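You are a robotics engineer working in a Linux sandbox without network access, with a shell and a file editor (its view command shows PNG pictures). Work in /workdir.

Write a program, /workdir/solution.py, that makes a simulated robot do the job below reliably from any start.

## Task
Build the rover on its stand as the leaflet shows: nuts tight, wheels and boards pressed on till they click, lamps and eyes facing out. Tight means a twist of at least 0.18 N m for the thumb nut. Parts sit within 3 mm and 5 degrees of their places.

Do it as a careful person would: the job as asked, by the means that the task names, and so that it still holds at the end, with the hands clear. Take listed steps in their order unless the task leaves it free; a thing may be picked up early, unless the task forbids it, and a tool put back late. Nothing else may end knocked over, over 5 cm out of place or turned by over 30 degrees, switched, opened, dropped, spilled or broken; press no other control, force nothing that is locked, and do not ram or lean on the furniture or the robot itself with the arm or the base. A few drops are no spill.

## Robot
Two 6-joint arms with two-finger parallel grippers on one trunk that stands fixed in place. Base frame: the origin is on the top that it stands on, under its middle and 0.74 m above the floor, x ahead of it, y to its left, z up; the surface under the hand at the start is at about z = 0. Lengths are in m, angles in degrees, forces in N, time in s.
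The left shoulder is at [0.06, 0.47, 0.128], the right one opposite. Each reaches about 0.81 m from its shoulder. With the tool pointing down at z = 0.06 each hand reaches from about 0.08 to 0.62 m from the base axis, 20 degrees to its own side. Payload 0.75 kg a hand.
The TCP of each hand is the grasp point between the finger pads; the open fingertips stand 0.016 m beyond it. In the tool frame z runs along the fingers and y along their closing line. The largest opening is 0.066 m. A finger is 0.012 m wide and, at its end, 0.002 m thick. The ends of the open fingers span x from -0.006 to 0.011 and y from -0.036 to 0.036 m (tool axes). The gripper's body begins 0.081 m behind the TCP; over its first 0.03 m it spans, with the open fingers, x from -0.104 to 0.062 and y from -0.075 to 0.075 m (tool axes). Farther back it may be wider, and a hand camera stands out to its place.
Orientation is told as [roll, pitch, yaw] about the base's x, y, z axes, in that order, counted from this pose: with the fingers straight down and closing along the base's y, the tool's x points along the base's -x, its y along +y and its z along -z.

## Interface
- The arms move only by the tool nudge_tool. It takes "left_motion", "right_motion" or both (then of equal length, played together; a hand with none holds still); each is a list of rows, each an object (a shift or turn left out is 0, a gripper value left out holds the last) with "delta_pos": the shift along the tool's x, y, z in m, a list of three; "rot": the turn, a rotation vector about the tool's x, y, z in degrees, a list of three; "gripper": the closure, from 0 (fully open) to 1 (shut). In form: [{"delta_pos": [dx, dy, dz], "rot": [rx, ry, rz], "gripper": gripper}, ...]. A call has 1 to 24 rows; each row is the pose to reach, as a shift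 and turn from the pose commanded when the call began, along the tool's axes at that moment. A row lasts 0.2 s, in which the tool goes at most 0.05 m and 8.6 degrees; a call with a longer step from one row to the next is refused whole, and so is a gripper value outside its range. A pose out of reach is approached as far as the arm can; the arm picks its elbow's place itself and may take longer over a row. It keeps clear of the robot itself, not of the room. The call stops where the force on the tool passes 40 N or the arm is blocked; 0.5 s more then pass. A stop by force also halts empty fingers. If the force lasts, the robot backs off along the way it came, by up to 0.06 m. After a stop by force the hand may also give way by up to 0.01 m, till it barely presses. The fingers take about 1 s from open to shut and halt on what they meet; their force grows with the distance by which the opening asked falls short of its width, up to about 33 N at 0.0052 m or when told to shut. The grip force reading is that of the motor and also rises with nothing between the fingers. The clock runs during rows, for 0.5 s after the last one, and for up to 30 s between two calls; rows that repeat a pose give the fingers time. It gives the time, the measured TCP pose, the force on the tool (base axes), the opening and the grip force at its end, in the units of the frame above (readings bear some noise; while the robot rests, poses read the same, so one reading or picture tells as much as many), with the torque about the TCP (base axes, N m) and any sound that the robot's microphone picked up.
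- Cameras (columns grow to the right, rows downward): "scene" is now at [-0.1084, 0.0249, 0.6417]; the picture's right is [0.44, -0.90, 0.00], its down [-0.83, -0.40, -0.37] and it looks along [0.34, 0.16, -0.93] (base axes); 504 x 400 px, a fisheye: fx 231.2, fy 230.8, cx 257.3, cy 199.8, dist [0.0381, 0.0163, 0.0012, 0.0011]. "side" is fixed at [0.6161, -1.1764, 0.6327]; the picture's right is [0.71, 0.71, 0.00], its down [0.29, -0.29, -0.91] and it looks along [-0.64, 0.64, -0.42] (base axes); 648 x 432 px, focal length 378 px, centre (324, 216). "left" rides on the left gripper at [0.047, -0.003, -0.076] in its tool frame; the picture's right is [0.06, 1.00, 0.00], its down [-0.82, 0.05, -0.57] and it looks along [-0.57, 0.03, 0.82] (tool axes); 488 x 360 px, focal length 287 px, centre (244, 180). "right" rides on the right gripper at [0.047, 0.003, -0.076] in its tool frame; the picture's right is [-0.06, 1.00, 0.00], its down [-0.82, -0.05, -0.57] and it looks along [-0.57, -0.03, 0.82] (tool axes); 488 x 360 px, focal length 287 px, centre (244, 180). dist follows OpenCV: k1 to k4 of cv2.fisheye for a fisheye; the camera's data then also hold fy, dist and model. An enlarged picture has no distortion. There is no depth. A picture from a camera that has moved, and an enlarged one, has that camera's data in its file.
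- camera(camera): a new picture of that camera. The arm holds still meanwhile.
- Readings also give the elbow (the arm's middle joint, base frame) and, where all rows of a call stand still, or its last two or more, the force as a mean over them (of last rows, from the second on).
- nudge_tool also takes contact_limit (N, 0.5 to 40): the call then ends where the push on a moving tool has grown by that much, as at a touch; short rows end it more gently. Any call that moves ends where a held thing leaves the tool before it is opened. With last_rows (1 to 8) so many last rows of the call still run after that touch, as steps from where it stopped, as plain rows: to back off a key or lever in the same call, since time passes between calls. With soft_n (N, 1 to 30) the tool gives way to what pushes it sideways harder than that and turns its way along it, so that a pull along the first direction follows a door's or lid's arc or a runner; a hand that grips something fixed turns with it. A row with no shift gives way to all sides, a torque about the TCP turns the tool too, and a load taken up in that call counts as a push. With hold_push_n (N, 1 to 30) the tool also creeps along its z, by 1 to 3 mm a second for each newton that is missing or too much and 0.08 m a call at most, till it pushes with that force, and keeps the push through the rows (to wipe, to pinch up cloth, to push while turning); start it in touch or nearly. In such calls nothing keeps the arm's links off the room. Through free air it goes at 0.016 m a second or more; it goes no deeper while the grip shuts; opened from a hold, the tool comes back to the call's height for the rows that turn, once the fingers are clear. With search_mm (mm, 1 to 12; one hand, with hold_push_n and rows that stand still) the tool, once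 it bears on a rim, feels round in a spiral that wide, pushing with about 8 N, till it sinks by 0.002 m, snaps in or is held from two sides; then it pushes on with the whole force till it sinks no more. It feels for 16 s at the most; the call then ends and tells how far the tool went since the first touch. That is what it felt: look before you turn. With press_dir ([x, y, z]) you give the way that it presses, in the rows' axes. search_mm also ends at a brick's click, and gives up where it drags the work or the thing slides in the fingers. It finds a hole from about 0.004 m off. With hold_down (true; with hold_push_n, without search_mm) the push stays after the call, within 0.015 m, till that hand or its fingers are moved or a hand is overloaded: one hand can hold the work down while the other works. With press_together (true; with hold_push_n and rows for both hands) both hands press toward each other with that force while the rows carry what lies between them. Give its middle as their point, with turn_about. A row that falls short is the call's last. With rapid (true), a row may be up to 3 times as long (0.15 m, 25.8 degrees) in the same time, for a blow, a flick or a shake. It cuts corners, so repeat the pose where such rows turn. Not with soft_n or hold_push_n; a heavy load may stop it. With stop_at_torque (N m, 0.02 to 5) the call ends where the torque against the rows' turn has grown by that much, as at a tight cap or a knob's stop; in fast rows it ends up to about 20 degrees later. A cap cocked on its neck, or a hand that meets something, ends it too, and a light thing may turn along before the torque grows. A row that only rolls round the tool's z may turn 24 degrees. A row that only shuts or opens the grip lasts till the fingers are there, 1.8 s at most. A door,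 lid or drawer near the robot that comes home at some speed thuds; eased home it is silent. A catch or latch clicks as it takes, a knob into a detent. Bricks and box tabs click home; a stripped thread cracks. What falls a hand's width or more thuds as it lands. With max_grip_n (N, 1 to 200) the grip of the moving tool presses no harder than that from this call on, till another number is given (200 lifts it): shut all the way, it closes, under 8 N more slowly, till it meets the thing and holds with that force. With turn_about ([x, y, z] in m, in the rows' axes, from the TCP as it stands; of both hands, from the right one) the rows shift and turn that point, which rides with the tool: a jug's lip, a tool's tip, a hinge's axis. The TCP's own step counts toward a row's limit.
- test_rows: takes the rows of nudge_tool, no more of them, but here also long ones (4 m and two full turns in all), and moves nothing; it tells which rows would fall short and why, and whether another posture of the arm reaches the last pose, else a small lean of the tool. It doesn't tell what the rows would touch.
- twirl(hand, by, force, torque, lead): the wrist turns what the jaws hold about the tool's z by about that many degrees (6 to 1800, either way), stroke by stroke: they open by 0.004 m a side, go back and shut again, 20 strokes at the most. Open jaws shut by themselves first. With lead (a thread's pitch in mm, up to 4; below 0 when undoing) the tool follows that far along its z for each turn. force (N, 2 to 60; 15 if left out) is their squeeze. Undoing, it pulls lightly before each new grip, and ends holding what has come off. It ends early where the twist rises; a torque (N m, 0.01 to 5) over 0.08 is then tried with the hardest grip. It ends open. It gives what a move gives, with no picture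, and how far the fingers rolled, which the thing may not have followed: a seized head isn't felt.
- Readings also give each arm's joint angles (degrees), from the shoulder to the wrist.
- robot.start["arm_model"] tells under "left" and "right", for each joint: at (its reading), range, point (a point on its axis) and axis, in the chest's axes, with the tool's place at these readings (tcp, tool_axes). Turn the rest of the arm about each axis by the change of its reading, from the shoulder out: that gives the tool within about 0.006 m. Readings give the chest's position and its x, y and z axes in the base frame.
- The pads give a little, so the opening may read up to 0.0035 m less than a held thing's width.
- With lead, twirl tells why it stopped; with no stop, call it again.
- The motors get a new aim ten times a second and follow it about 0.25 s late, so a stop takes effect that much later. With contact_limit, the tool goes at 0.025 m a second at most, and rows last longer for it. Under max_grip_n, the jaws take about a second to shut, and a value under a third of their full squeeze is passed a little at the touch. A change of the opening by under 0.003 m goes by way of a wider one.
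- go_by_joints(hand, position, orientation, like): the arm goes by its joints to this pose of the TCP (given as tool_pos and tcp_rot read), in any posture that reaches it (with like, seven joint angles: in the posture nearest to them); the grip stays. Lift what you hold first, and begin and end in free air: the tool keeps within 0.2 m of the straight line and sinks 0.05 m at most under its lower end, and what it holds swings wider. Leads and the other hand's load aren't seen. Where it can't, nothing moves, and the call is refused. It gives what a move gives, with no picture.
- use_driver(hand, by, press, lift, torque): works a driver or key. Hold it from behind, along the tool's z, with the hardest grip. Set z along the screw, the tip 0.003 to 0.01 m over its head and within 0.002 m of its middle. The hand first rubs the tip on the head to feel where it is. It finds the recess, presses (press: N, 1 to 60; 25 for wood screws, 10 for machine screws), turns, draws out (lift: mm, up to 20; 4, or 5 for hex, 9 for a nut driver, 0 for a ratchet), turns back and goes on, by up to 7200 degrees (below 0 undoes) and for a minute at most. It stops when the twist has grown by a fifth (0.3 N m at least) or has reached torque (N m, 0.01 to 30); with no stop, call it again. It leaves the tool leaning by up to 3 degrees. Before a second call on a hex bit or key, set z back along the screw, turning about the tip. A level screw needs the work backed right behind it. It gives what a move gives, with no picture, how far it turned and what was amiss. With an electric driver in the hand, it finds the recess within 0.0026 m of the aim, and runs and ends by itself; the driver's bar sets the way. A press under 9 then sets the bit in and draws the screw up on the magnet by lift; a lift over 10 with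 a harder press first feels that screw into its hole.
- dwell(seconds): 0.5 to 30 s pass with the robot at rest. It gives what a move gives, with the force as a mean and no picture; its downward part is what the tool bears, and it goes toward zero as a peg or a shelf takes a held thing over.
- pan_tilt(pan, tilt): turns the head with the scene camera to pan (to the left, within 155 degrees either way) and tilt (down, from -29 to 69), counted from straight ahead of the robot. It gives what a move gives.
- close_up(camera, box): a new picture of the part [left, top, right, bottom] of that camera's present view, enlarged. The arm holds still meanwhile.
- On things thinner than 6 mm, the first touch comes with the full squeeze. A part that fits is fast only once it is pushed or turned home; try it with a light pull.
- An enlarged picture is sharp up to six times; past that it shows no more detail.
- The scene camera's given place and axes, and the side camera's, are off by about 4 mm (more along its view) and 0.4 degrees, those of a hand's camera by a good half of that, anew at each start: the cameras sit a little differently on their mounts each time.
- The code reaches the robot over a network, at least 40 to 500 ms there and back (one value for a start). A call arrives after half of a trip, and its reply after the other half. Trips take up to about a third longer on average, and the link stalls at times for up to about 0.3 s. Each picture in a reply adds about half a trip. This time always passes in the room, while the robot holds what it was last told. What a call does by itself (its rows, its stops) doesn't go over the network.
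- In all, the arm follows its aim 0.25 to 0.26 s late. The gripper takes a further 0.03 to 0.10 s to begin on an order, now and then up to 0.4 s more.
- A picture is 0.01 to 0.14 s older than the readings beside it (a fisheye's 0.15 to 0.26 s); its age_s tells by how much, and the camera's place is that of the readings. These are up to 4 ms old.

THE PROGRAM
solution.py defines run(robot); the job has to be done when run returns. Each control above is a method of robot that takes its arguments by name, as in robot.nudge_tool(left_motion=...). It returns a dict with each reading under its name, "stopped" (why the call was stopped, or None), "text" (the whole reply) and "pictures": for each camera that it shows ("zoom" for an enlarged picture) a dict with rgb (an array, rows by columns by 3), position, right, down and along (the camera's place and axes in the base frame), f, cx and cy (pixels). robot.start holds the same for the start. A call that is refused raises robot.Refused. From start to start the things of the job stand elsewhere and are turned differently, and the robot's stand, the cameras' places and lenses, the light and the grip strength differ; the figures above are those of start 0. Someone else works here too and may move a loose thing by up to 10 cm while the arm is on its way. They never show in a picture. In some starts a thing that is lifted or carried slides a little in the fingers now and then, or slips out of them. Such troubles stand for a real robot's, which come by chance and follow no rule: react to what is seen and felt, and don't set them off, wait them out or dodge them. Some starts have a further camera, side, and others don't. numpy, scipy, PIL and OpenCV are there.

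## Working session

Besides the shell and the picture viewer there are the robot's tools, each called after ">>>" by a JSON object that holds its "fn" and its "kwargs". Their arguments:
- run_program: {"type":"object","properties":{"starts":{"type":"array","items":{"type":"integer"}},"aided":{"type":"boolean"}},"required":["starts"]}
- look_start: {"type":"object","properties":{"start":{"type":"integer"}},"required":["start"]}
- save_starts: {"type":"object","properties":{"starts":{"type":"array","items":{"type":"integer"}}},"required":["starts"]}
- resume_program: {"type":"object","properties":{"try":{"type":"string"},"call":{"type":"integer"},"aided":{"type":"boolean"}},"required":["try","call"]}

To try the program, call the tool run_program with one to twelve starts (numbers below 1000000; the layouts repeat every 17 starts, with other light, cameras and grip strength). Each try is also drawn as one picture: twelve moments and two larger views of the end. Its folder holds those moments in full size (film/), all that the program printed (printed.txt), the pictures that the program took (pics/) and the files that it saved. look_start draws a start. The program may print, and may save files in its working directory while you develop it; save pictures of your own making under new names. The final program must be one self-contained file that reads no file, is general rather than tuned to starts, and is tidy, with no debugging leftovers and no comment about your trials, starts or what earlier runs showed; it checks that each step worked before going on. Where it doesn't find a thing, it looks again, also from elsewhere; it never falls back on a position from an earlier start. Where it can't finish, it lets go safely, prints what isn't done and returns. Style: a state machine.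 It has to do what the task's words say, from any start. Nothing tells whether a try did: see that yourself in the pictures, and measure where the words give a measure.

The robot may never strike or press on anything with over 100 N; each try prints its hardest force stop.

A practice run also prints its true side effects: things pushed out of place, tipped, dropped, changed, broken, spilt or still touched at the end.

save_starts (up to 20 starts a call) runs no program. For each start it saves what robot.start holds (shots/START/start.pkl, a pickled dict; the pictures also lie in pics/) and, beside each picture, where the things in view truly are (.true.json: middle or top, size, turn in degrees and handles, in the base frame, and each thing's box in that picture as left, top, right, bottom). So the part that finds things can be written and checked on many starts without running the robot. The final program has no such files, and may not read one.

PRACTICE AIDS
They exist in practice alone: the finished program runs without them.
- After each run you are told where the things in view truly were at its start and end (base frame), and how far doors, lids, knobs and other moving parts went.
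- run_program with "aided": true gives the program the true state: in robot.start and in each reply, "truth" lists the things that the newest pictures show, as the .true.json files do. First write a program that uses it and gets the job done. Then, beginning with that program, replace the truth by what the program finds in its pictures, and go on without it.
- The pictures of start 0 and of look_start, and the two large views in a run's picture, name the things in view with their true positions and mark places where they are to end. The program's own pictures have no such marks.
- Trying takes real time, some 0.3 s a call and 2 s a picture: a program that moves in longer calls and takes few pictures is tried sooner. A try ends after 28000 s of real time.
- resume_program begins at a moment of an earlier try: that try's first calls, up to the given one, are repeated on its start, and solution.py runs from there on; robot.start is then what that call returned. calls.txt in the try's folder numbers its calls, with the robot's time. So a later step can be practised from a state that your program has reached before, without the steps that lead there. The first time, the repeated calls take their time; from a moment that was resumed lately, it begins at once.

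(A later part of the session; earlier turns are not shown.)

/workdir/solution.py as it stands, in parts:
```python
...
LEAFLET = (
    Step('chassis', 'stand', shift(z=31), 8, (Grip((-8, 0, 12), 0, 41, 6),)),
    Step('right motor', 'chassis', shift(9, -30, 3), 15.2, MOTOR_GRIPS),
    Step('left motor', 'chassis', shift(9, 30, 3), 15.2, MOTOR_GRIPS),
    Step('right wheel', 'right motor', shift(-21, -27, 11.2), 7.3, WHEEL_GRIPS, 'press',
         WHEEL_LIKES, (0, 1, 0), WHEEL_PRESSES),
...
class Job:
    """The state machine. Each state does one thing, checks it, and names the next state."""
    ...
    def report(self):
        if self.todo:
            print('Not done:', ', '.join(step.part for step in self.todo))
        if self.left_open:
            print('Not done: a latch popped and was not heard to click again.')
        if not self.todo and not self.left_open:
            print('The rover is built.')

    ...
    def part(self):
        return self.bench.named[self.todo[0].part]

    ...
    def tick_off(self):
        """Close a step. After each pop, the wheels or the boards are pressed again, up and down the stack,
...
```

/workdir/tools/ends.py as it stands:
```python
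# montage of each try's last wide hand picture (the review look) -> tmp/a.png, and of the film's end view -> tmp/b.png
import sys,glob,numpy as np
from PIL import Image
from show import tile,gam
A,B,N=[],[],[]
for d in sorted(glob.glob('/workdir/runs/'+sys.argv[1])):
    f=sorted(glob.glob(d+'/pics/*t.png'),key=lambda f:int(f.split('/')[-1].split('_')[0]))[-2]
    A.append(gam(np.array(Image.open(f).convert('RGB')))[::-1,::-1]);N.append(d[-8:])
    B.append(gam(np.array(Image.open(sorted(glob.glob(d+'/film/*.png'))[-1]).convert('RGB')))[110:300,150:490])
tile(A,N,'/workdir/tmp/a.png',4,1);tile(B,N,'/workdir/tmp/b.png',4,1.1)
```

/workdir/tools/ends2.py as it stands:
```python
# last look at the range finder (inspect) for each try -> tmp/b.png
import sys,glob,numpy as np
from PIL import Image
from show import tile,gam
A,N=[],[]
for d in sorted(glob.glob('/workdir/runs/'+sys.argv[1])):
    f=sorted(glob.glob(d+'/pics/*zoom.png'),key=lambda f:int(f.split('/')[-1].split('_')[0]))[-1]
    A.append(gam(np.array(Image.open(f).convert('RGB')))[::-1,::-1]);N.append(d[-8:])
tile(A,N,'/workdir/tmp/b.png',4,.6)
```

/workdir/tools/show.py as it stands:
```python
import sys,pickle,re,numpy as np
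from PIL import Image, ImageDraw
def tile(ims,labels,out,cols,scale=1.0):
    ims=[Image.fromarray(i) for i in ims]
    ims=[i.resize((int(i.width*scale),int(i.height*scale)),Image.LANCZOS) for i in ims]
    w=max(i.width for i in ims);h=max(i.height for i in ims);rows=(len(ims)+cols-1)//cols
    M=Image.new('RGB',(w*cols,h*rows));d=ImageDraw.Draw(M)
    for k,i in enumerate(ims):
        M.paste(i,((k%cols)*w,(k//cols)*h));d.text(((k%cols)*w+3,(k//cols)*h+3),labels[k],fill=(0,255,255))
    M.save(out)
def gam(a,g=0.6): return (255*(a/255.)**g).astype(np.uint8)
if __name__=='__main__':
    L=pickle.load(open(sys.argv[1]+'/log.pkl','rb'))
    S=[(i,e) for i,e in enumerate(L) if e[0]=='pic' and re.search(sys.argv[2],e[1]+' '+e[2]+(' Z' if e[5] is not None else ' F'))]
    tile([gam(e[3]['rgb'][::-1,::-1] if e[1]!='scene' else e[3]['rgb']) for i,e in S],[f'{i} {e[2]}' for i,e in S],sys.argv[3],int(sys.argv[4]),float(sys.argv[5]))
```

View /workdir/tmp/a.png

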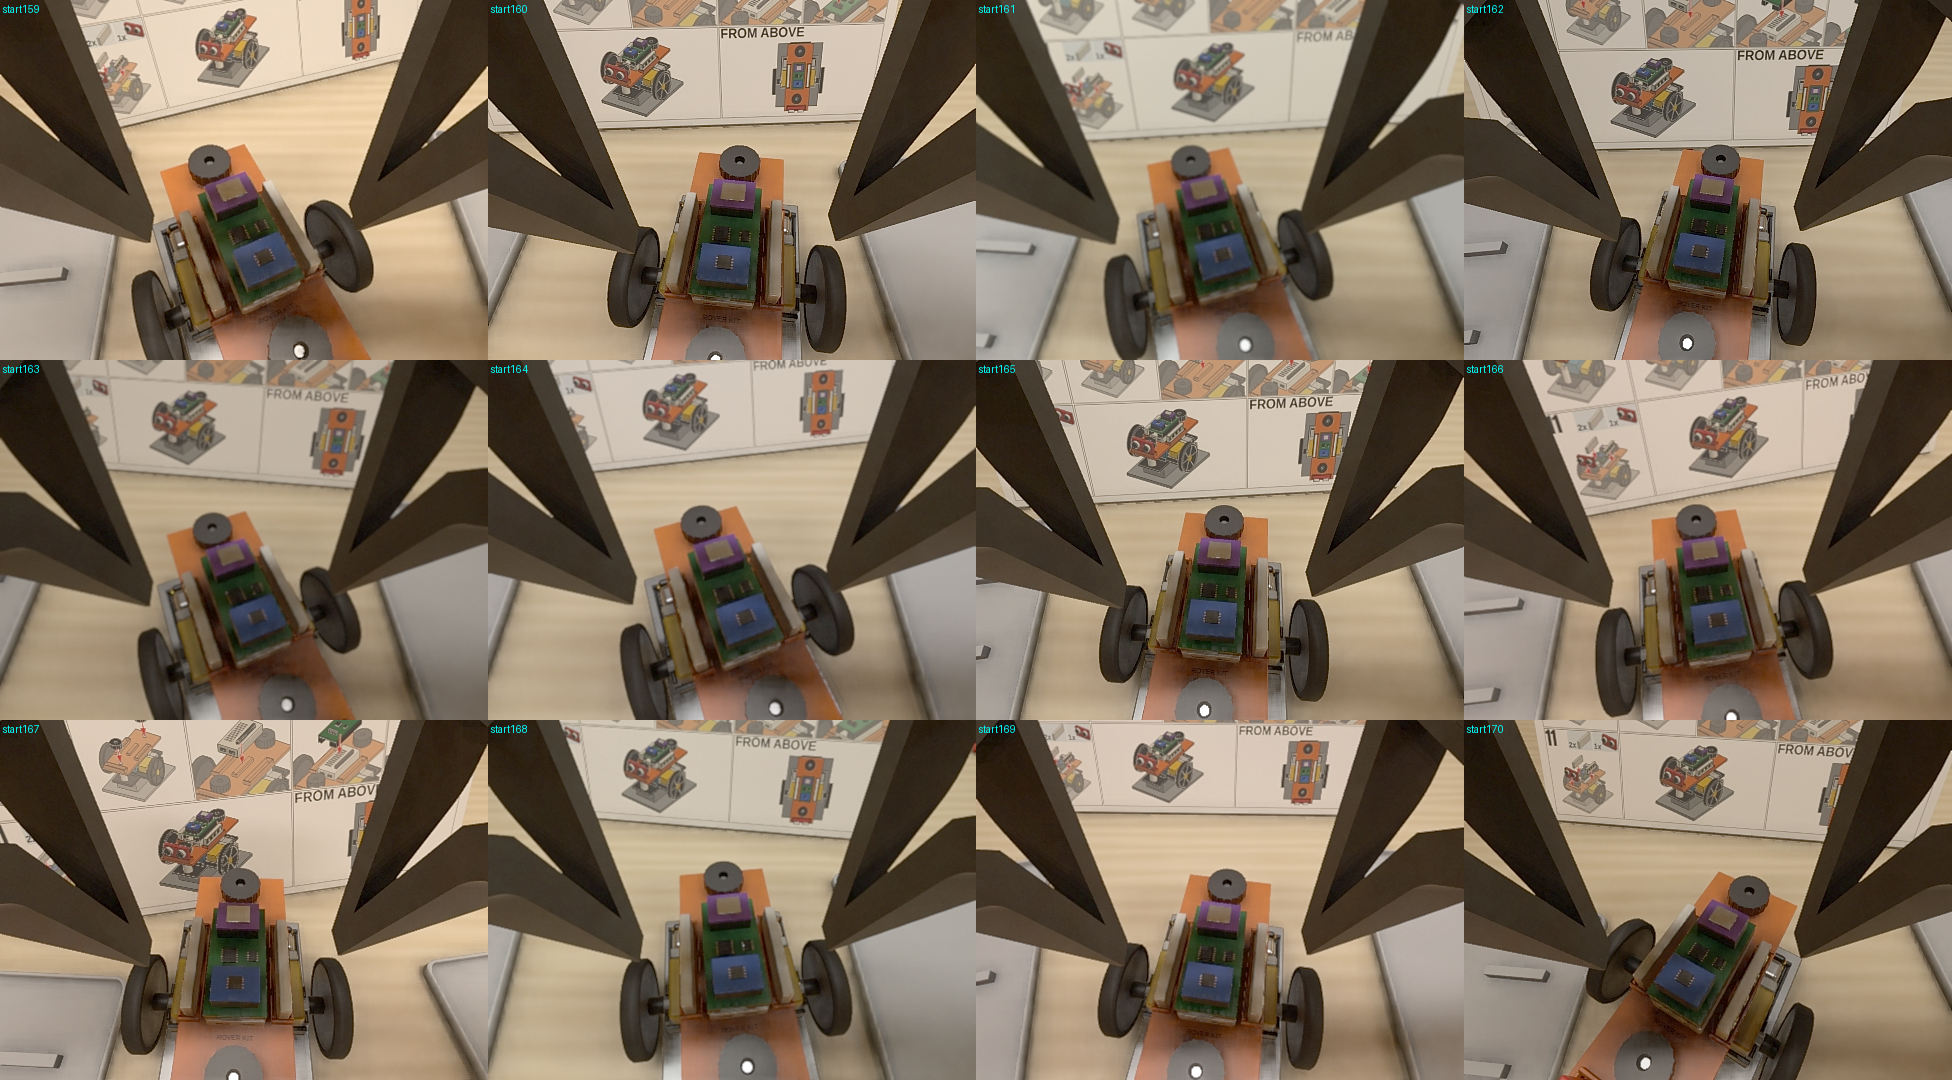

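View /workdir/tmp/b.png

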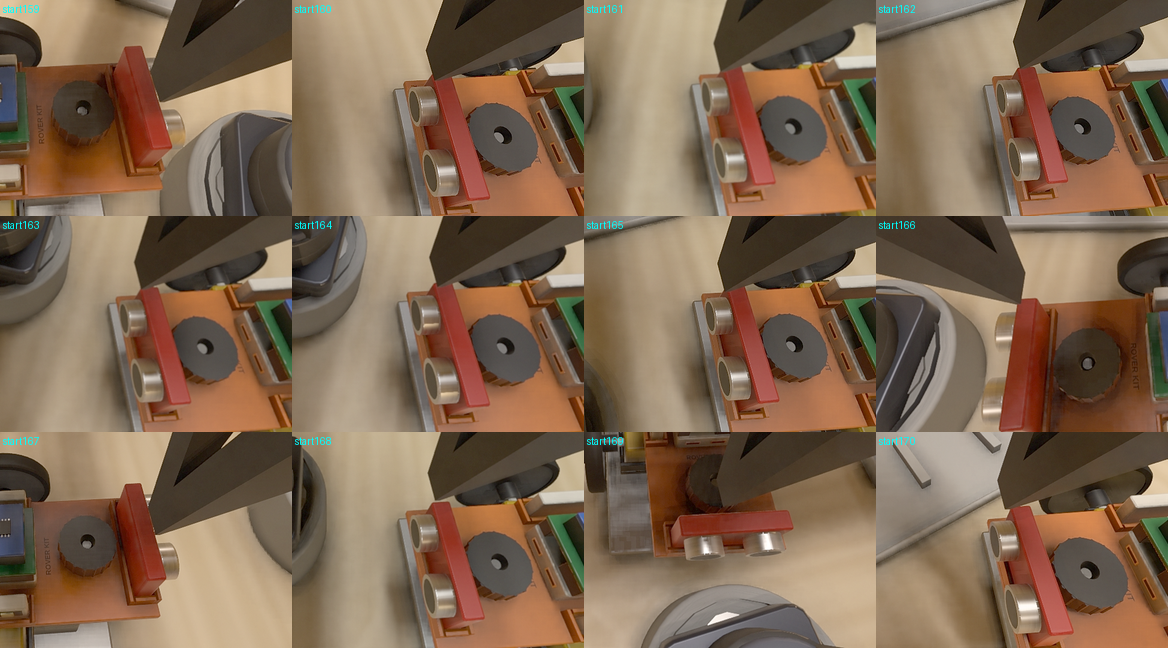

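```bash
cd /workdir; cmp solution.py old/solution_050.py && python3 - <<'E'
import solution as S
def play(script):
    J=S.Job.__new__(S.Job);J.link=type('L',(),{'sounds':[]})();J.pops=J.open_latches=J.left_open=0
    J.todo=[s for s in S.LEAFLET[13:]];seq=[]
    while J.todo:
        st=J.todo[0];seq.append(st.part[:5]+('*' if st.finish=='squeeze' else ''))
        if script and script[0][0]==st.part: J.link.sounds+=script.pop(0)[1].split()
        elif st.finish=='press': J.link.sounds+=['snap']
        J.tick_off()
    print(seq);J.report();print()
play([('purple board','snap pop pop snap'),('green board','snap pop'),('computer','snap pop'),('green board','snap')])
play([('purple board','snap pop')])
E
rm -rf __pycache__
```

```text
Heard at the purple board: snap, pop, pop, snap.
Heard at the green board: snap, pop.
Heard at the computer: snap, pop.
Heard at the green board: snap.
Heard at the blue board: snap.
['purpl', 'compu*', 'green*', 'compu*', 'compu*', 'green*', 'blue ', 'left ', 'right', 'range']
The rover is built.

Heard at the purple board: snap, pop.
Heard at the blue board: snap.
['purpl', 'compu*', 'green*', 'purpl*', 'green*', 'compu*', 'blue ', 'left ', 'right', 'range']
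Not done: a latch popped and was not heard to click again.
```

>>> {"fn": "run_program", "kwargs": {"starts": [171,172,173,174,175,176,177,178,179,180,181,182]}}

```text
start 171: the program ran to its end; ended at 1419 s after 1359 calls; force stops 0; side effects: none; picture: runs/051_start171/film.png
truly, at the start (base frame, m): build stand middle [0.176, -0.01, 0.02], turned -86.0 degrees; rover chassis middle [0.186, 0.279, 0.04], turned -99.0 degrees; battery pack middle [0.047, 0.317, 0.019], turned -99.0 degrees; rover deck middle [0.168, 0.177, 0.019], turned -99.0 degrees; range finder middle [0.077, -0.324, 0.018], turned -81.0 degrees; drive motor middle [0.226, -0.247, 0.015], turned 9.0 degrees; deck spacer middle [0.011, 0.244, 0.021], turned -99.0 degrees; light bar middle [0.015, -0.232, 0.013], turned -171.0 degrees; drive motor middle [0.216, -0.186, 0.015], turned 9.0 degrees; deck spacer middle [0.003, 0.192, 0.021], turned -99.0 degrees; light bar middle [0.029, -0.321, 0.013], turned -171.0 degrees; drive wheel middle [0.147, -0.33, 0.034], turned 9.0 degrees; drive wheel middle [0.236, -0.316, 0.034], turned 9.0 degrees; thumb nut middle [0.059, 0.236, 0.011], turned -99.0 degrees; thumb nut middle [0.051, 0.185, 0.011], turned -99.0 degrees; computer module middle [0.128, -0.19, 0.012], turned -81.0 degrees
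truly, at the end (base frame, m): build stand middle [0.176, -0.01, 0.02], turned -86.0 degrees; rover chassis middle [0.179, -0.01, 0.049], turned -86.0 degrees; battery pack middle [0.176, -0.011, 0.049], turned -86.0 degrees; rover deck middle [0.169, -0.01, 0.073], turned -87.0 degrees; range finder middle [0.096, -0.015, 0.085], turned -87.0 degrees; drive motor middle [0.182, 0.026, 0.045], turned 4.0 degrees; light bar middle [0.174, 0.014, 0.08], turned 93.0 degrees; drive motor middle [0.187, -0.046, 0.045], turned 4.0 degrees; light bar middle [0.177, -0.035, 0.08], turned -86.0 degrees; drive wheel middle [0.16, 0.042, 0.045], turned 3.0 degrees; drive wheel middle [0.167, -0.064, 0.045], turned 4.0 degrees; thumb nut middle [0.122, -0.014, 0.079], turned -114.0 degrees; thumb nut middle [0.23, -0.007, 0.079], turned -118.0 degrees; computer module middle [0.175, -0.01, 0.08], turned -87.0 degrees; driver shield middle [0.175, -0.01, 0.091], turned -87.0 degrees; tilt module middle [0.157, -0.011, 0.099], turned -87.0 degrees
Heard at the right wheel: snap.
Setback (bring, left wheel): stopped in row 16 (right hand): the held thing left the tool; the commanded pose is now the measured one
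Heard at the left wheel: snap.
The rear nut is tight at 0.29 N m.
The front nut is tight at 0.30 N m.
Heard at the computer: snap.
Heard at the green board: snap.
Heard at the purple board: snap.
Heard at the blue board: snap.
The rover is built.

start 172: the program ran to its end; ended at 1628 s after 1270 calls; force stops 0; side effects: none; picture: runs/051_start172/film.png
truly, at the start (base frame, m): build stand middle [0.192, 0.02, 0.02], turned -79.0 degrees; rover chassis middle [0.194, 0.277, 0.04], turned -86.0 degrees; battery pack middle [0.05, 0.285, 0.019], turned -86.0 degrees; rover deck middle [0.199, 0.174, 0.019], turned -86.0 degrees; range finder middle [0.075, -0.316, 0.018], turned -93.0 degrees; drive motor middle [0.235, -0.271, 0.015], turned -3.0 degrees; deck spacer middle [0.031, 0.205, 0.021], turned -86.0 degrees; light bar middle [0.032, -0.214, 0.013], turned 177.0 degrees; drive motor middle [0.238, -0.209, 0.015], turned -3.0 degrees; deck spacer middle [0.034, 0.153, 0.021], turned -86.0 degrees; light bar middle [0.028, -0.304, 0.013], turned 177.0 degrees; drive wheel middle [0.142, -0.336, 0.034], turned -3.0 degrees; drive wheel middle [0.232, -0.34, 0.034], turned -3.0 degrees; thumb nut middle [0.079, 0.209, 0.011], turned -86.0 degrees; thumb nut middle [0.082, 0.157, 0.011], turned -86.0 degrees; computer module middle [0.151, -0.195, 0.012], turned -93.0 degrees
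truly, at the end (base frame, m): build stand middle [0.192, 0.021, 0.02], turned -80.0 degrees; rover chassis middle [0.195, 0.021, 0.049], turned -80.0 degrees; battery pack middle [0.193, 0.021, 0.049], turned 100.0 degrees; rover deck middle [0.185, 0.02, 0.073], turned -81.0 degrees; range finder middle [0.113, 0.008, 0.085], turned -81.0 degrees; drive motor middle [0.195, 0.058, 0.045], turned 10.0 degrees; light bar middle [0.188, 0.045, 0.08], turned 99.0 degrees; drive motor middle [0.208, -0.013, 0.045], turned 10.0 degrees; light bar middle [0.196, -0.003, 0.08], turned -81.0 degrees; drive wheel middle [0.172, 0.071, 0.045], turned 10.0 degrees; drive wheel middle [0.19, -0.034, 0.045], turned 10.0 degrees; thumb nut middle [0.139, 0.012, 0.079], turned -111.0 degrees; thumb nut middle [0.245, 0.03, 0.079], turned -129.0 degrees; computer module middle [0.192, 0.021, 0.08], turned -81.0 degrees; driver shield middle [0.192, 0.021, 0.091], turned -81.0 degrees; tilt module middle [0.174, 0.018, 0.099], turned -81.0 degrees
Heard at the right wheel: snap.
Heard at the left wheel: snap.
Setback (bring, battery): stopped in row 10 (left hand): the held thing left the tool; the commanded pose is now the measured one
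The rear nut is tight at 0.31 N m.
The front nut is tight at 0.29 N m.
Heard at the computer: snap.
Heard at the green board: snap.
Heard at the purple board: snap.
Heard at the blue board: snap.
Setback (inspect, range finder): it sits askew
The rover is built.

start 173: the program ran to its end; ended at 1424 s after 1371 calls; force stops 0; side effects: none; picture: runs/051_start173/film.png
truly, at the start (base frame, m): build stand middle [0.153, -0.048, 0.02], turned -97.0 degrees; rover chassis middle [0.193, 0.281, 0.04], turned -91.0 degrees; battery pack middle [0.051, 0.301, 0.019], turned -91.0 degrees; rover deck middle [0.19, 0.179, 0.019], turned -91.0 degrees; range finder middle [0.061, -0.33, 0.018], turned -93.0 degrees; drive motor middle [0.222, -0.286, 0.015], turned -3.0 degrees; deck spacer middle [0.025, 0.224, 0.021], turned -91.0 degrees; light bar middle [0.02, -0.227, 0.013], turned 177.0 degrees; drive motor middle [0.226, -0.225, 0.015], turned -3.0 degrees; deck spacer middle [0.024, 0.172, 0.021], turned -91.0 degrees; light bar middle [0.014, -0.317, 0.013], turned 177.0 degrees; drive wheel middle [0.128, -0.35, 0.034], turned -3.0 degrees; drive wheel middle [0.218, -0.356, 0.034], turned -3.0 degrees; thumb nut middle [0.073, 0.223, 0.011], turned -91.0 degrees; thumb nut middle [0.072, 0.171, 0.011], turned -91.0 degrees; computer module middle [0.139, -0.21, 0.012], turned -93.0 degrees
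truly, at the end (base frame, m): build stand middle [0.152, -0.048, 0.02], turned -97.0 degrees; rover chassis middle [0.155, -0.048, 0.049], turned -97.0 degrees; battery pack middle [0.152, -0.048, 0.049], turned 83.0 degrees; rover deck middle [0.145, -0.047, 0.073], turned -97.0 degrees; range finder middle [0.073, -0.038, 0.085], turned -96.0 degrees; drive motor middle [0.166, -0.013, 0.045], turned -7.0 degrees; light bar middle [0.155, -0.023, 0.08], turned 83.0 degrees; drive motor middle [0.157, -0.085, 0.045], turned -6.0 degrees; light bar middle [0.149, -0.072, 0.08], turned -96.0 degrees; drive wheel middle [0.147, 0.006, 0.045], turned -7.0 degrees; drive wheel middle [0.134, -0.099, 0.045], turned -6.0 degrees; thumb nut middle [0.099, -0.042, 0.079], turned -123.0 degrees; thumb nut middle [0.206, -0.054, 0.079], turned -123.0 degrees; computer module middle [0.152, -0.047, 0.08], turned -97.0 degrees; driver shield middle [0.152, -0.047, 0.091], turned -97.0 degrees; tilt module middle [0.134, -0.045, 0.099], turned -97.0 degrees
Heard at the right wheel: snap.
Heard at the left wheel: snap.
Setback (approach, rear nut): it is not where it was
The rear nut is tight at 0.32 N m.
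The front nut is tight at 0.30 N m.
Heard at the computer: snap.
Heard at the green board: snap.
Heard at the purple board: snap.
Heard at the blue board: snap.
Setback (inspect, range finder): out of reach
The rover is built.

start 174: the program ran to its end; ended at 1400 s after 1257 calls; force stops 0; side effects: none; picture: runs/051_start174/film.png
truly, at the start (base frame, m): build stand middle [0.157, -0.038, 0.02], turned -59.0 degrees; rover chassis middle [0.168, 0.292, 0.04], turned -85.0 degrees; battery pack middle [0.024, 0.296, 0.019], turned -85.0 degrees; rover deck middle [0.176, 0.19, 0.019], turned -85.0 degrees; range finder middle [0.068, -0.327, 0.018], turned -84.0 degrees; drive motor middle [0.221, -0.26, 0.015], turned 6.0 degrees; deck spacer middle [0.007, 0.216, 0.021], turned -85.0 degrees; light bar middle [0.012, -0.232, 0.013], turned -174.0 degrees; drive motor middle [0.215, -0.198, 0.015], turned 6.0 degrees; deck spacer middle [0.012, 0.164, 0.021], turned -85.0 degrees; light bar middle [0.02, -0.322, 0.013], turned -174.0 degrees; drive wheel middle [0.137, -0.337, 0.034], turned 6.0 degrees; drive wheel middle [0.227, -0.329, 0.034], turned 5.0 degrees; thumb nut middle [0.055, 0.221, 0.011], turned -85.0 degrees; thumb nut middle [0.06, 0.169, 0.011], turned -85.0 degrees; computer module middle [0.127, -0.197, 0.012], turned -84.0 degrees
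truly, at the end (base frame, m): build stand middle [0.157, -0.038, 0.02], turned -59.0 degrees; rover chassis middle [0.16, -0.036, 0.049], turned -60.0 degrees; battery pack middle [0.157, -0.038, 0.049], turned -60.0 degrees; rover deck middle [0.151, -0.042, 0.073], turned -60.0 degrees; range finder middle [0.088, -0.078, 0.085], turned -60.0 degrees; drive motor middle [0.147, -0.002, 0.045], turned 30.0 degrees; light bar middle [0.144, -0.018, 0.08], turned 120.0 degrees; drive motor middle [0.183, -0.065, 0.045], turned 31.0 degrees; light bar middle [0.169, -0.059, 0.08], turned -60.0 degrees; drive wheel middle [0.12, 0.002, 0.045], turned 30.0 degrees; drive wheel middle [0.174, -0.09, 0.045], turned 31.0 degrees; thumb nut middle [0.11, -0.065, 0.079], turned -150.0 degrees; thumb nut middle [0.204, -0.011, 0.079], turned -91.0 degrees; computer module middle [0.157, -0.038, 0.08], turned -60.0 degrees; driver shield middle [0.157, -0.038, 0.091], turned -60.0 degrees; tilt module middle [0.141, -0.047, 0.099], turned -60.0 degrees
Heard at the right wheel: snap.
Heard at the left wheel: snap.
The rear nut is tight at 0.30 N m.
The front nut is tight at 0.31 N m.
Heard at the computer: snap.
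Heard at the green board: snap.
Heard at the purple board: snap.
Heard at the blue board: snap.
Setback (inspect, range finder): it sits askew
The rover is built.

start 175: the program ran to its end; ended at 1135 s after 1152 calls; force stops 0; side effects: none; picture: runs/051_start175/film.png
truly, at the start (base frame, m): build stand middle [0.199, 0.023, 0.02], turned -101.0 degrees; rover chassis middle [0.167, 0.283, 0.04], turned -91.0 degrees; battery pack middle [0.025, 0.304, 0.019], turned -91.0 degrees; rover deck middle [0.164, 0.18, 0.019], turned -91.0 degrees; range finder middle [0.078, -0.324, 0.018], turned -89.0 degrees; drive motor middle [0.235, -0.268, 0.015], turned 1.0 degrees; deck spacer middle [-0.001, 0.226, 0.021], turned -91.0 degrees; light bar middle [0.028, -0.225, 0.013], turned -179.0 degrees; drive motor middle [0.234, -0.206, 0.015], turned 1.0 degrees; deck spacer middle [-0.002, 0.174, 0.021], turned -91.0 degrees; light bar middle [0.03, -0.315, 0.013], turned -179.0 degrees; drive wheel middle [0.146, -0.339, 0.034], turned 1.0 degrees; drive wheel middle [0.236, -0.338, 0.034], turned 1.0 degrees; thumb nut middle [0.047, 0.225, 0.011], turned -91.0 degrees; thumb nut middle [0.046, 0.173, 0.011], turned -91.0 degrees; computer module middle [0.146, -0.198, 0.012], turned -89.0 degrees
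truly, at the end (base frame, m): build stand middle [0.198, 0.022, 0.02], turned -100.0 degrees; rover chassis middle [0.201, 0.021, 0.049], turned -100.0 degrees; battery pack middle [0.198, 0.021, 0.049], turned 80.0 degrees; rover deck middle [0.191, 0.023, 0.073], turned -101.0 degrees; range finder middle [0.12, 0.037, 0.085], turned -101.0 degrees; drive motor middle [0.213, 0.056, 0.045], turned -10.0 degrees; light bar middle [0.202, 0.045, 0.08], turned 79.0 degrees; drive motor middle [0.201, -0.016, 0.045], turned -10.0 degrees; light bar middle [0.193, -0.003, 0.08], turned -101.0 degrees; drive wheel middle [0.196, 0.076, 0.045], turned -10.0 degrees; drive wheel middle [0.177, -0.029, 0.045], turned -10.0 degrees; thumb nut middle [0.145, 0.031, 0.079], turned -127.0 degrees; thumb nut middle [0.251, 0.012, 0.079], turned -113.0 degrees; computer module middle [0.197, 0.022, 0.08], turned -100.0 degrees; driver shield middle [0.197, 0.022, 0.091], turned -101.0 degrees; tilt module middle [0.18, 0.025, 0.099], turned -100.0 degrees
Heard at the right wheel: snap.
Heard at the left wheel: snap.
The rear nut is tight at 0.29 N m.
The front nut is tight at 0.30 N m.
Heard at the computer: snap.
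Heard at the green board: snap.
Heard at the purple board: snap.
Heard at the blue board: snap.
The rover is built.

start 176: the program ran to its end; ended at 1276 s after 1093 calls; force stops 0; side effects: none; picture: runs/051_start176/film.png
truly, at the start (base frame, m): build stand middle [0.159, 0.02, 0.02], turned -71.0 degrees; rover chassis middle [0.193, 0.276, 0.04], turned -88.0 degrees; battery pack middle [0.049, 0.287, 0.019], turned -88.0 degrees; rover deck middle [0.195, 0.173, 0.019], turned -88.0 degrees; range finder middle [0.057, -0.309, 0.018], turned -99.0 degrees; drive motor middle [0.222, -0.283, 0.015], turned -9.0 degrees; deck spacer middle [0.028, 0.209, 0.021], turned -88.0 degrees; light bar middle [0.026, -0.202, 0.013], turned 171.0 degrees; drive motor middle [0.232, -0.222, 0.015], turned -9.0 degrees; deck spacer middle [0.03, 0.157, 0.021], turned -88.0 degrees; light bar middle [0.011, -0.291, 0.013], turned 171.0 degrees; drive wheel middle [0.121, -0.336, 0.034], turned -9.0 degrees; drive wheel middle [0.209, -0.352, 0.034], turned -9.0 degrees; thumb nut middle [0.076, 0.21, 0.011], turned -88.0 degrees; thumb nut middle [0.078, 0.159, 0.011], turned -88.0 degrees; computer module middle [0.146, -0.198, 0.012], turned -99.0 degrees
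truly, at the end (base frame, m): build stand middle [0.159, 0.02, 0.02], turned -71.0 degrees; rover chassis middle [0.162, 0.021, 0.049], turned -72.0 degrees; battery pack middle [0.159, 0.02, 0.049], turned -72.0 degrees; rover deck middle [0.153, 0.019, 0.073], turned -72.0 degrees; range finder middle [0.083, -0.004, 0.085], turned -72.0 degrees; drive motor middle [0.156, 0.057, 0.045], turned 18.0 degrees; light bar middle [0.152, 0.044, 0.08], turned 108.0 degrees; drive motor middle [0.179, -0.012, 0.045], turned 19.0 degrees; deck spacer middle [0.21, 0.037, 0.051], turned -72.0 degrees; light bar middle [0.167, -0.002, 0.08], turned -72.0 degrees; drive wheel middle [0.131, 0.067, 0.045], turned 18.0 degrees; drive wheel middle [0.165, -0.034, 0.045], turned 19.0 degrees; thumb nut middle [0.108, 0.003, 0.079], turned -119.0 degrees; thumb nut middle [0.21, 0.037, 0.079], turned -99.0 degrees; computer module middle [0.159, 0.021, 0.08], turned -72.0 degrees; driver shield middle [0.159, 0.021, 0.091], turned -72.0 degrees
Heard at the right wheel: snap.
Heard at the left wheel: snap.
The rear nut is tight at 0.32 N m.
The front nut is tight at 0.33 N m.
Heard at the computer: snap.
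Heard at the green board: snap.
Heard at the purple board: snap.
Heard at the blue board: snap.
The rover is built.

start 177: the program ran to its end; ended at 1313 s after 1268 calls; force stops 0; side effects: none; picture: runs/051_start177/film.png
truly, at the start (base frame, m): build stand middle [0.188, -0.049, 0.02], turned -98.0 degrees; rover chassis middle [0.173, 0.282, 0.04], turned -92.0 degrees; battery pack middle [0.03, 0.304, 0.019], turned -92.0 degrees; rover deck middle [0.168, 0.179, 0.019], turned -92.0 degrees; range finder middle [0.087, -0.326, 0.018], turned -89.0 degrees; drive motor middle [0.244, -0.27, 0.015], turned 1.0 degrees; deck spacer middle [0.004, 0.227, 0.021], turned -92.0 degrees; light bar middle [0.037, -0.228, 0.013], turned -179.0 degrees; drive motor middle [0.243, -0.208, 0.015], turned 1.0 degrees; deck spacer middle [0.002, 0.175, 0.021], turned -92.0 degrees; light bar middle [0.04, -0.318, 0.013], turned -179.0 degrees; drive wheel middle [0.156, -0.341, 0.034], turned 1.0 degrees; drive wheel middle [0.246, -0.34, 0.034], turned 1.0 degrees; thumb nut middle [0.052, 0.225, 0.011], turned -92.0 degrees; thumb nut middle [0.05, 0.173, 0.011], turned -92.0 degrees; computer module middle [0.155, -0.201, 0.012], turned -89.0 degrees
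truly, at the end (base frame, m): build stand middle [0.188, -0.049, 0.02], turned -99.0 degrees; rover chassis middle [0.191, -0.05, 0.049], turned -99.0 degrees; battery pack middle [0.188, -0.05, 0.049], turned 81.0 degrees; rover deck middle [0.182, -0.048, 0.073], turned -99.0 degrees; range finder middle [0.11, -0.036, 0.085], turned -99.0 degrees; drive motor middle [0.203, -0.014, 0.045], turned -9.0 degrees; light bar middle [0.193, -0.024, 0.08], turned 81.0 degrees; drive motor middle [0.192, -0.087, 0.045], turned -8.0 degrees; light bar middle [0.185, -0.072, 0.08], turned -99.0 degrees; drive wheel middle [0.185, 0.005, 0.045], turned -9.0 degrees; drive wheel middle [0.169, -0.1, 0.045], turned -8.0 degrees; thumb nut middle [0.135, -0.041, 0.079], turned -130.0 degrees; thumb nut middle [0.242, -0.058, 0.079], turned -130.0 degrees; computer module middle [0.188, -0.049, 0.08], turned -99.0 degrees; driver shield middle [0.188, -0.049, 0.091], turned -99.0 degrees; tilt module middle [0.171, -0.046, 0.099], turned -99.0 degrees
Heard at the right wheel: snap.
Heard at the left wheel: snap.
The rear nut is tight at 0.33 N m.
The front nut is tight at 0.34 N m.
Heard at the computer: snap.
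Heard at the green board: snap.
Heard at the purple board: snap.
Heard at the blue board: snap.
The rover is built.

start 178: the program ran to its end; ended at 1531 s after 1232 calls; force stops 0; side effects: none; picture: runs/051_start178/film.png
truly, at the start (base frame, m): build stand middle [0.196, 0.0, 0.02], turned -75.0 degrees; rover chassis middle [0.195, 0.277, 0.04], turned -95.0 degrees; battery pack middle [0.054, 0.307, 0.019], turned -95.0 degrees; rover deck middle [0.184, 0.174, 0.019], turned -95.0 degrees; range finder middle [0.079, -0.333, 0.018], turned -93.0 degrees; drive motor middle [0.24, -0.288, 0.015], turned -3.0 degrees; deck spacer middle [0.023, 0.232, 0.021], turned -95.0 degrees; light bar middle [0.036, -0.23, 0.013], turned 177.0 degrees; drive motor middle [0.243, -0.226, 0.015], turned -3.0 degrees; deck spacer middle [0.018, 0.18, 0.021], turned -95.0 degrees; light bar middle [0.032, -0.32, 0.013], turned 177.0 degrees; drive wheel middle [0.146, -0.353, 0.034], turned -3.0 degrees; drive wheel middle [0.236, -0.358, 0.034], turned -3.0 degrees; thumb nut middle [0.071, 0.227, 0.011], turned -95.0 degrees; thumb nut middle [0.066, 0.175, 0.011], turned -95.0 degrees; computer module middle [0.155, -0.212, 0.012], turned -93.0 degrees
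truly, at the end (base frame, m): build stand middle [0.196, 0.001, 0.02], turned -75.0 degrees; rover chassis middle [0.199, 0.002, 0.049], turned -75.0 degrees; battery pack middle [0.196, 0.001, 0.049], turned -75.0 degrees; rover deck middle [0.189, -0.001, 0.073], turned -76.0 degrees; range finder middle [0.119, -0.019, 0.085], turned -76.0 degrees; drive motor middle [0.196, 0.038, 0.045], turned 15.0 degrees; deck spacer middle [0.144, -0.012, 0.051], turned -75.0 degrees; light bar middle [0.189, 0.025, 0.08], turned 104.0 degrees; drive motor middle [0.214, -0.032, 0.045], turned 15.0 degrees; deck spacer middle [0.248, 0.014, 0.051], turned -75.0 degrees; light bar middle [0.202, -0.023, 0.08], turned -75.0 degrees; drive wheel middle [0.171, 0.049, 0.045], turned 15.0 degrees; drive wheel middle [0.198, -0.054, 0.045], turned 15.0 degrees; thumb nut middle [0.144, -0.013, 0.079], turned -102.0 degrees; thumb nut middle [0.248, 0.015, 0.079], turned -107.0 degrees; computer module middle [0.196, 0.001, 0.08], turned -76.0 degrees
Heard at the right wheel: snap.
Heard at the left wheel: snap.
The rear nut is tight at 0.32 N m.
The front nut is tight at 0.31 N m.
Heard at the computer: snap.
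Heard at the green board: snap.
Heard at the purple board: snap.
Heard at the blue board: snap.
The rover is built.

start 179: the program ran to its end; ended at 1715 s after 1254 calls; force stops 0; side effects: none; picture: runs/051_start179/film.png
truly, at the start (base frame, m): build stand middle [0.198, 0.017, 0.02], turned -102.0 degrees; rover chassis middle [0.179, 0.304, 0.04], turned -86.0 degrees; battery pack middle [0.035, 0.312, 0.019], turned -86.0 degrees; rover deck middle [0.184, 0.201, 0.019], turned -86.0 degrees; range finder middle [0.064, -0.326, 0.018], turned -94.0 degrees; drive motor middle [0.225, -0.284, 0.015], turned -4.0 degrees; deck spacer middle [0.016, 0.232, 0.021], turned -86.0 degrees; light bar middle [0.023, -0.223, 0.013], turned 176.0 degrees; drive motor middle [0.229, -0.222, 0.015], turned -4.0 degrees; deck spacer middle [0.02, 0.18, 0.021], turned -86.0 degrees; light bar middle [0.017, -0.312, 0.013], turned 176.0 degrees; drive wheel middle [0.13, -0.347, 0.034], turned -4.0 degrees; drive wheel middle [0.22, -0.353, 0.034], turned -4.0 degrees; thumb nut middle [0.064, 0.235, 0.011], turned -86.0 degrees; thumb nut middle [0.068, 0.183, 0.011], turned -86.0 degrees; computer module middle [0.142, -0.206, 0.012], turned -94.0 degrees
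truly, at the end (base frame, m): build stand middle [0.197, 0.016, 0.02], turned -102.0 degrees; rover chassis middle [0.2, 0.015, 0.049], turned -102.0 degrees; battery pack middle [0.197, 0.015, 0.049], turned 78.0 degrees; rover deck middle [0.191, 0.017, 0.073], turned -102.0 degrees; range finder middle [0.12, 0.032, 0.085], turned -102.0 degrees; drive motor middle [0.214, 0.049, 0.045], turned -12.0 degrees; light bar middle [0.202, 0.04, 0.08], turned 78.0 degrees; drive motor middle [0.199, -0.022, 0.045], turned -11.0 degrees; light bar middle [0.192, -0.008, 0.08], turned -102.0 degrees; drive wheel middle [0.196, 0.07, 0.045], turned -12.0 degrees; drive wheel middle [0.175, -0.035, 0.045], turned -11.0 degrees; thumb nut middle [0.145, 0.026, 0.079], turned -137.0 degrees; thumb nut middle [0.25, 0.005, 0.079], turned -133.0 degrees; computer module middle [0.197, 0.016, 0.08], turned -102.0 degrees; driver shield middle [0.197, 0.016, 0.091], turned -102.0 degrees; tilt module middle [0.18, 0.02, 0.099], turned -102.0 degrees
Heard at the right wheel: snap.
Heard at the left wheel: snap.
The rear nut is tight at 0.33 N m.
Setback (approach, front nut): it is not where it was
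The front nut is tight at 0.32 N m.
Heard at the computer: snap.
Heard at the green board: snap.
Heard at the purple board: snap.
Heard at the blue board: snap.
The rover is built.

start 180: the program ran to its end; ended at 1152 s after 1195 calls; force stops 0; side effects: none; picture: runs/051_start180/film.png
truly, at the start (base frame, m): build stand middle [0.168, -0.039, 0.02], turned -70.0 degrees; rover chassis middle [0.191, 0.297, 0.04], turned -90.0 degrees; battery pack middle [0.048, 0.314, 0.019], turned -90.0 degrees; rover deck middle [0.189, 0.194, 0.019], turned -90.0 degrees; range finder middle [0.089, -0.326, 0.018], turned -90.0 degrees; drive motor middle [0.247, -0.273, 0.015], turned 0.0 degrees; deck spacer middle [0.024, 0.236, 0.021], turned -90.0 degrees; light bar middle [0.041, -0.226, 0.013], turned -180.0 degrees; drive motor middle [0.247, -0.211, 0.015], turned 0.0 degrees; deck spacer middle [0.024, 0.184, 0.021], turned -90.0 degrees; light bar middle [0.041, -0.316, 0.013], turned -180.0 degrees; drive wheel middle [0.156, -0.342, 0.034], turned 0.0 degrees; drive wheel middle [0.246, -0.342, 0.034], turned 0.0 degrees; thumb nut middle [0.072, 0.236, 0.011], turned -90.0 degrees; thumb nut middle [0.072, 0.184, 0.011], turned -90.0 degrees; computer module middle [0.159, -0.201, 0.012], turned -90.0 degrees
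truly, at the end (base frame, m): build stand middle [0.168, -0.038, 0.02], turned -70.0 degrees; rover chassis middle [0.171, -0.038, 0.049], turned -70.0 degrees; battery pack middle [0.168, -0.039, 0.049], turned -71.0 degrees; rover deck middle [0.162, -0.041, 0.073], turned -70.0 degrees; range finder middle [0.094, -0.066, 0.085], turned -70.0 degrees; drive motor middle [0.164, -0.002, 0.045], turned 21.0 degrees; deck spacer middle [0.117, -0.057, 0.051], turned -70.0 degrees; light bar middle [0.16, -0.017, 0.08], turned 110.0 degrees; drive motor middle [0.189, -0.07, 0.045], turned 20.0 degrees; deck spacer middle [0.219, -0.021, 0.051], turned -70.0 degrees; light bar middle [0.176, -0.062, 0.08], turned -70.0 degrees; drive wheel middle [0.139, 0.007, 0.045], turned 21.0 degrees; drive wheel middle [0.175, -0.093, 0.045], turned 20.0 degrees; thumb nut middle [0.118, -0.057, 0.079], turned -99.0 degrees; thumb nut middle [0.219, -0.02, 0.079], turned -101.0 degrees; computer module middle [0.168, -0.039, 0.08], turned -70.0 degrees
Heard at the right wheel: snap.
Heard at the left wheel: snap.
The rear nut is tight at 0.31 N m.
The front nut is tight at 0.31 N m.
Heard at the computer: snap.
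Heard at the green board: snap.
Heard at the purple board: snap.
Heard at the blue board: snap.
The rover is built.

start 181: the program ran to its end; ended at 1581 s after 1357 calls; force stops 0; side effects: none; picture: runs/051_start181/film.png
truly, at the start (base frame, m): build stand middle [0.161, -0.036, 0.02], turned -72.0 degrees; rover chassis middle [0.191, 0.3, 0.04], turned -87.0 degrees; battery pack middle [0.047, 0.308, 0.019], turned -87.0 degrees; rover deck middle [0.196, 0.197, 0.019], turned -87.0 degrees; range finder middle [0.056, -0.325, 0.018], turned -95.0 degrees; drive motor middle [0.218, -0.288, 0.015], turned -5.0 degrees; deck spacer middle [0.028, 0.229, 0.021], turned -87.0 degrees; light bar middle [0.017, -0.221, 0.013], turned 175.0 degrees; drive motor middle [0.224, -0.226, 0.015], turned -5.0 degrees; deck spacer middle [0.031, 0.177, 0.021], turned -87.0 degrees; light bar middle [0.009, -0.311, 0.013], turned 175.0 degrees; drive wheel middle [0.122, -0.348, 0.034], turned -5.0 degrees; drive wheel middle [0.211, -0.357, 0.034], turned -5.0 degrees; thumb nut middle [0.076, 0.232, 0.011], turned -87.0 degrees; thumb nut middle [0.079, 0.18, 0.011], turned -87.0 degrees; computer module middle [0.137, -0.208, 0.012], turned -95.0 degrees
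truly, at the end (base frame, m): build stand middle [0.161, -0.036, 0.02], turned -72.0 degrees; rover chassis middle [0.164, -0.035, 0.049], turned -73.0 degrees; battery pack middle [0.161, -0.036, 0.049], turned -73.0 degrees; rover deck middle [0.154, -0.037, 0.073], turned -73.0 degrees; range finder middle [0.085, -0.058, 0.085], turned -73.0 degrees; drive motor middle [0.159, 0.002, 0.045], turned 17.0 degrees; deck spacer middle [0.109, -0.052, 0.051], turned -73.0 degrees; light bar middle [0.153, -0.013, 0.08], turned 107.0 degrees; drive motor middle [0.181, -0.068, 0.045], turned 17.0 degrees; light bar middle [0.168, -0.059, 0.08], turned -73.0 degrees; drive wheel middle [0.134, 0.012, 0.045], turned 17.0 degrees; drive wheel middle [0.166, -0.09, 0.045], turned 17.0 degrees; thumb nut middle [0.11, -0.052, 0.079], turned -103.0 degrees; thumb nut middle [0.213, -0.02, 0.079], turned -125.0 degrees; computer module middle [0.161, -0.036, 0.08], turned -73.0 degrees; driver shield middle [0.161, -0.036, 0.091], turned -73.0 degrees
Heard at the right wheel: snap.
Heard at the left wheel: snap.
Setback (bring, deck): stopped in row 8 (left hand): the held thing left the tool; the commanded pose is now the measured one
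The rear nut is tight at 0.31 N m.
The front nut is tight at 0.30 N m.
Heard at the computer: snap.
Heard at the green board: snap.
Heard at the purple board: snap.
Heard at the blue board: snap.
Setback (take, right light bar): out of reach
The rover is built.

start 182: the program ran to its end; ended at 1378 s after 1343 calls; force stops 0; side effects: none; picture: runs/051_start182/film.png
truly, at the start (base frame, m): build stand middle [0.18, 0.004, 0.02], turned -97.0 degrees; rover chassis middle [0.19, 0.304, 0.04], turned -85.0 degrees; battery pack middle [0.046, 0.308, 0.019], turned -85.0 degrees; rover deck middle [0.199, 0.202, 0.019], turned -85.0 degrees; range finder middle [0.082, -0.329, 0.018], turned -93.0 degrees; drive motor middle [0.244, -0.286, 0.015], turned -3.0 degrees; deck spacer middle [0.03, 0.228, 0.021], turned -85.0 degrees; light bar middle [0.041, -0.226, 0.013], turned 177.0 degrees; drive motor middle [0.247, -0.224, 0.015], turned -3.0 degrees; deck spacer middle [0.035, 0.176, 0.021], turned -85.0 degrees; light bar middle [0.035, -0.316, 0.013], turned 177.0 degrees; drive wheel middle [0.149, -0.35, 0.034], turned -3.0 degrees; drive wheel middle [0.239, -0.355, 0.034], turned -3.0 degrees; thumb nut middle [0.078, 0.232, 0.011], turned -85.0 degrees; thumb nut middle [0.083, 0.181, 0.011], turned -85.0 degrees; computer module middle [0.16, -0.209, 0.012], turned -93.0 degrees
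truly, at the end (base frame, m): build stand middle [0.132, 0.027, 0.02], turned -94.0 degrees; rover chassis middle [0.135, 0.026, 0.049], turned -95.0 degrees; battery pack middle [0.132, 0.026, 0.049], turned 85.0 degrees; rover deck middle [0.125, 0.028, 0.073], turned -95.0 degrees; range finder middle [0.052, 0.034, 0.085], turned -95.0 degrees; drive motor middle [0.144, 0.062, 0.045], turned -5.0 degrees; light bar middle [0.133, 0.052, 0.08], turned 85.0 degrees; drive motor middle [0.138, -0.01, 0.045], turned -5.0 degrees; deck spacer middle [0.185, 0.022, 0.051], turned -95.0 degrees; light bar middle [0.129, 0.003, 0.08], turned -96.0 degrees; drive wheel middle [0.125, 0.08, 0.045], turned -5.0 degrees; drive wheel middle [0.116, -0.025, 0.045], turned -5.0 degrees; thumb nut middle [0.078, 0.031, 0.079], turned -127.0 degrees; thumb nut middle [0.186, 0.022, 0.079], turned -127.0 degrees; computer module middle [0.131, 0.027, 0.08], turned -95.0 degrees; driver shield middle [0.131, 0.027, 0.091], turned -95.0 degrees
Setback (acquaint, chassis): the hand does not see what it should
Setback (inspect, left motor): it sits askew
Heard at the right wheel: snap.
Heard at the left wheel: snap.
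The rear nut is tight at 0.35 N m.
The front nut is tight at 0.30 N m.
Heard at the computer: snap.
Heard at the green board: snap.
Heard at the purple board: snap.
Heard at the blue board: snap.
The rover is built.
```

```bash
cd /workdir; cd tools; python3 ends.py '051_start*'; python3 ends2.py '051_start*'; cd ..; cmp solution.py old/solution_050.py && cmp solution.py runs/051_start171/solution.py && echo same; grep -n -i "open(\|pickle\|imwrite\|truth\|import os\|import sys\|debug\|start [0-9]\|trial" solution.py; grep -n "print(" solution.py; head -8 solution.py
```

```text
same
1758:                print(f'Setback ({self.state}, {self.todo[0].part if self.todo else "rover"}): {trouble}')
2011:                    print(f'The {self.part.name} is tight at {arm.twist():.2f} N m.')
2095:            print('Not done:', ', '.join(step.part for step in self.todo))
2097:            print('Not done: a latch popped and was not heard to click again.')
2099:            print('The rover is built.')
2279:            print(f'Heard at the {step.part}: {", ".join(sounds)}.')
"""Builds the rover on its stand, in the order of the leaflet.

The kit's shapes are fitted to the edges in the cameras' pictures: the head finds the trays and
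the stand, and each hand's camera tells where that hand truly is and how a part sits in it.
`Job`, at the end of the file, is the state machine that takes each part to its seat.
"""

import copy
```

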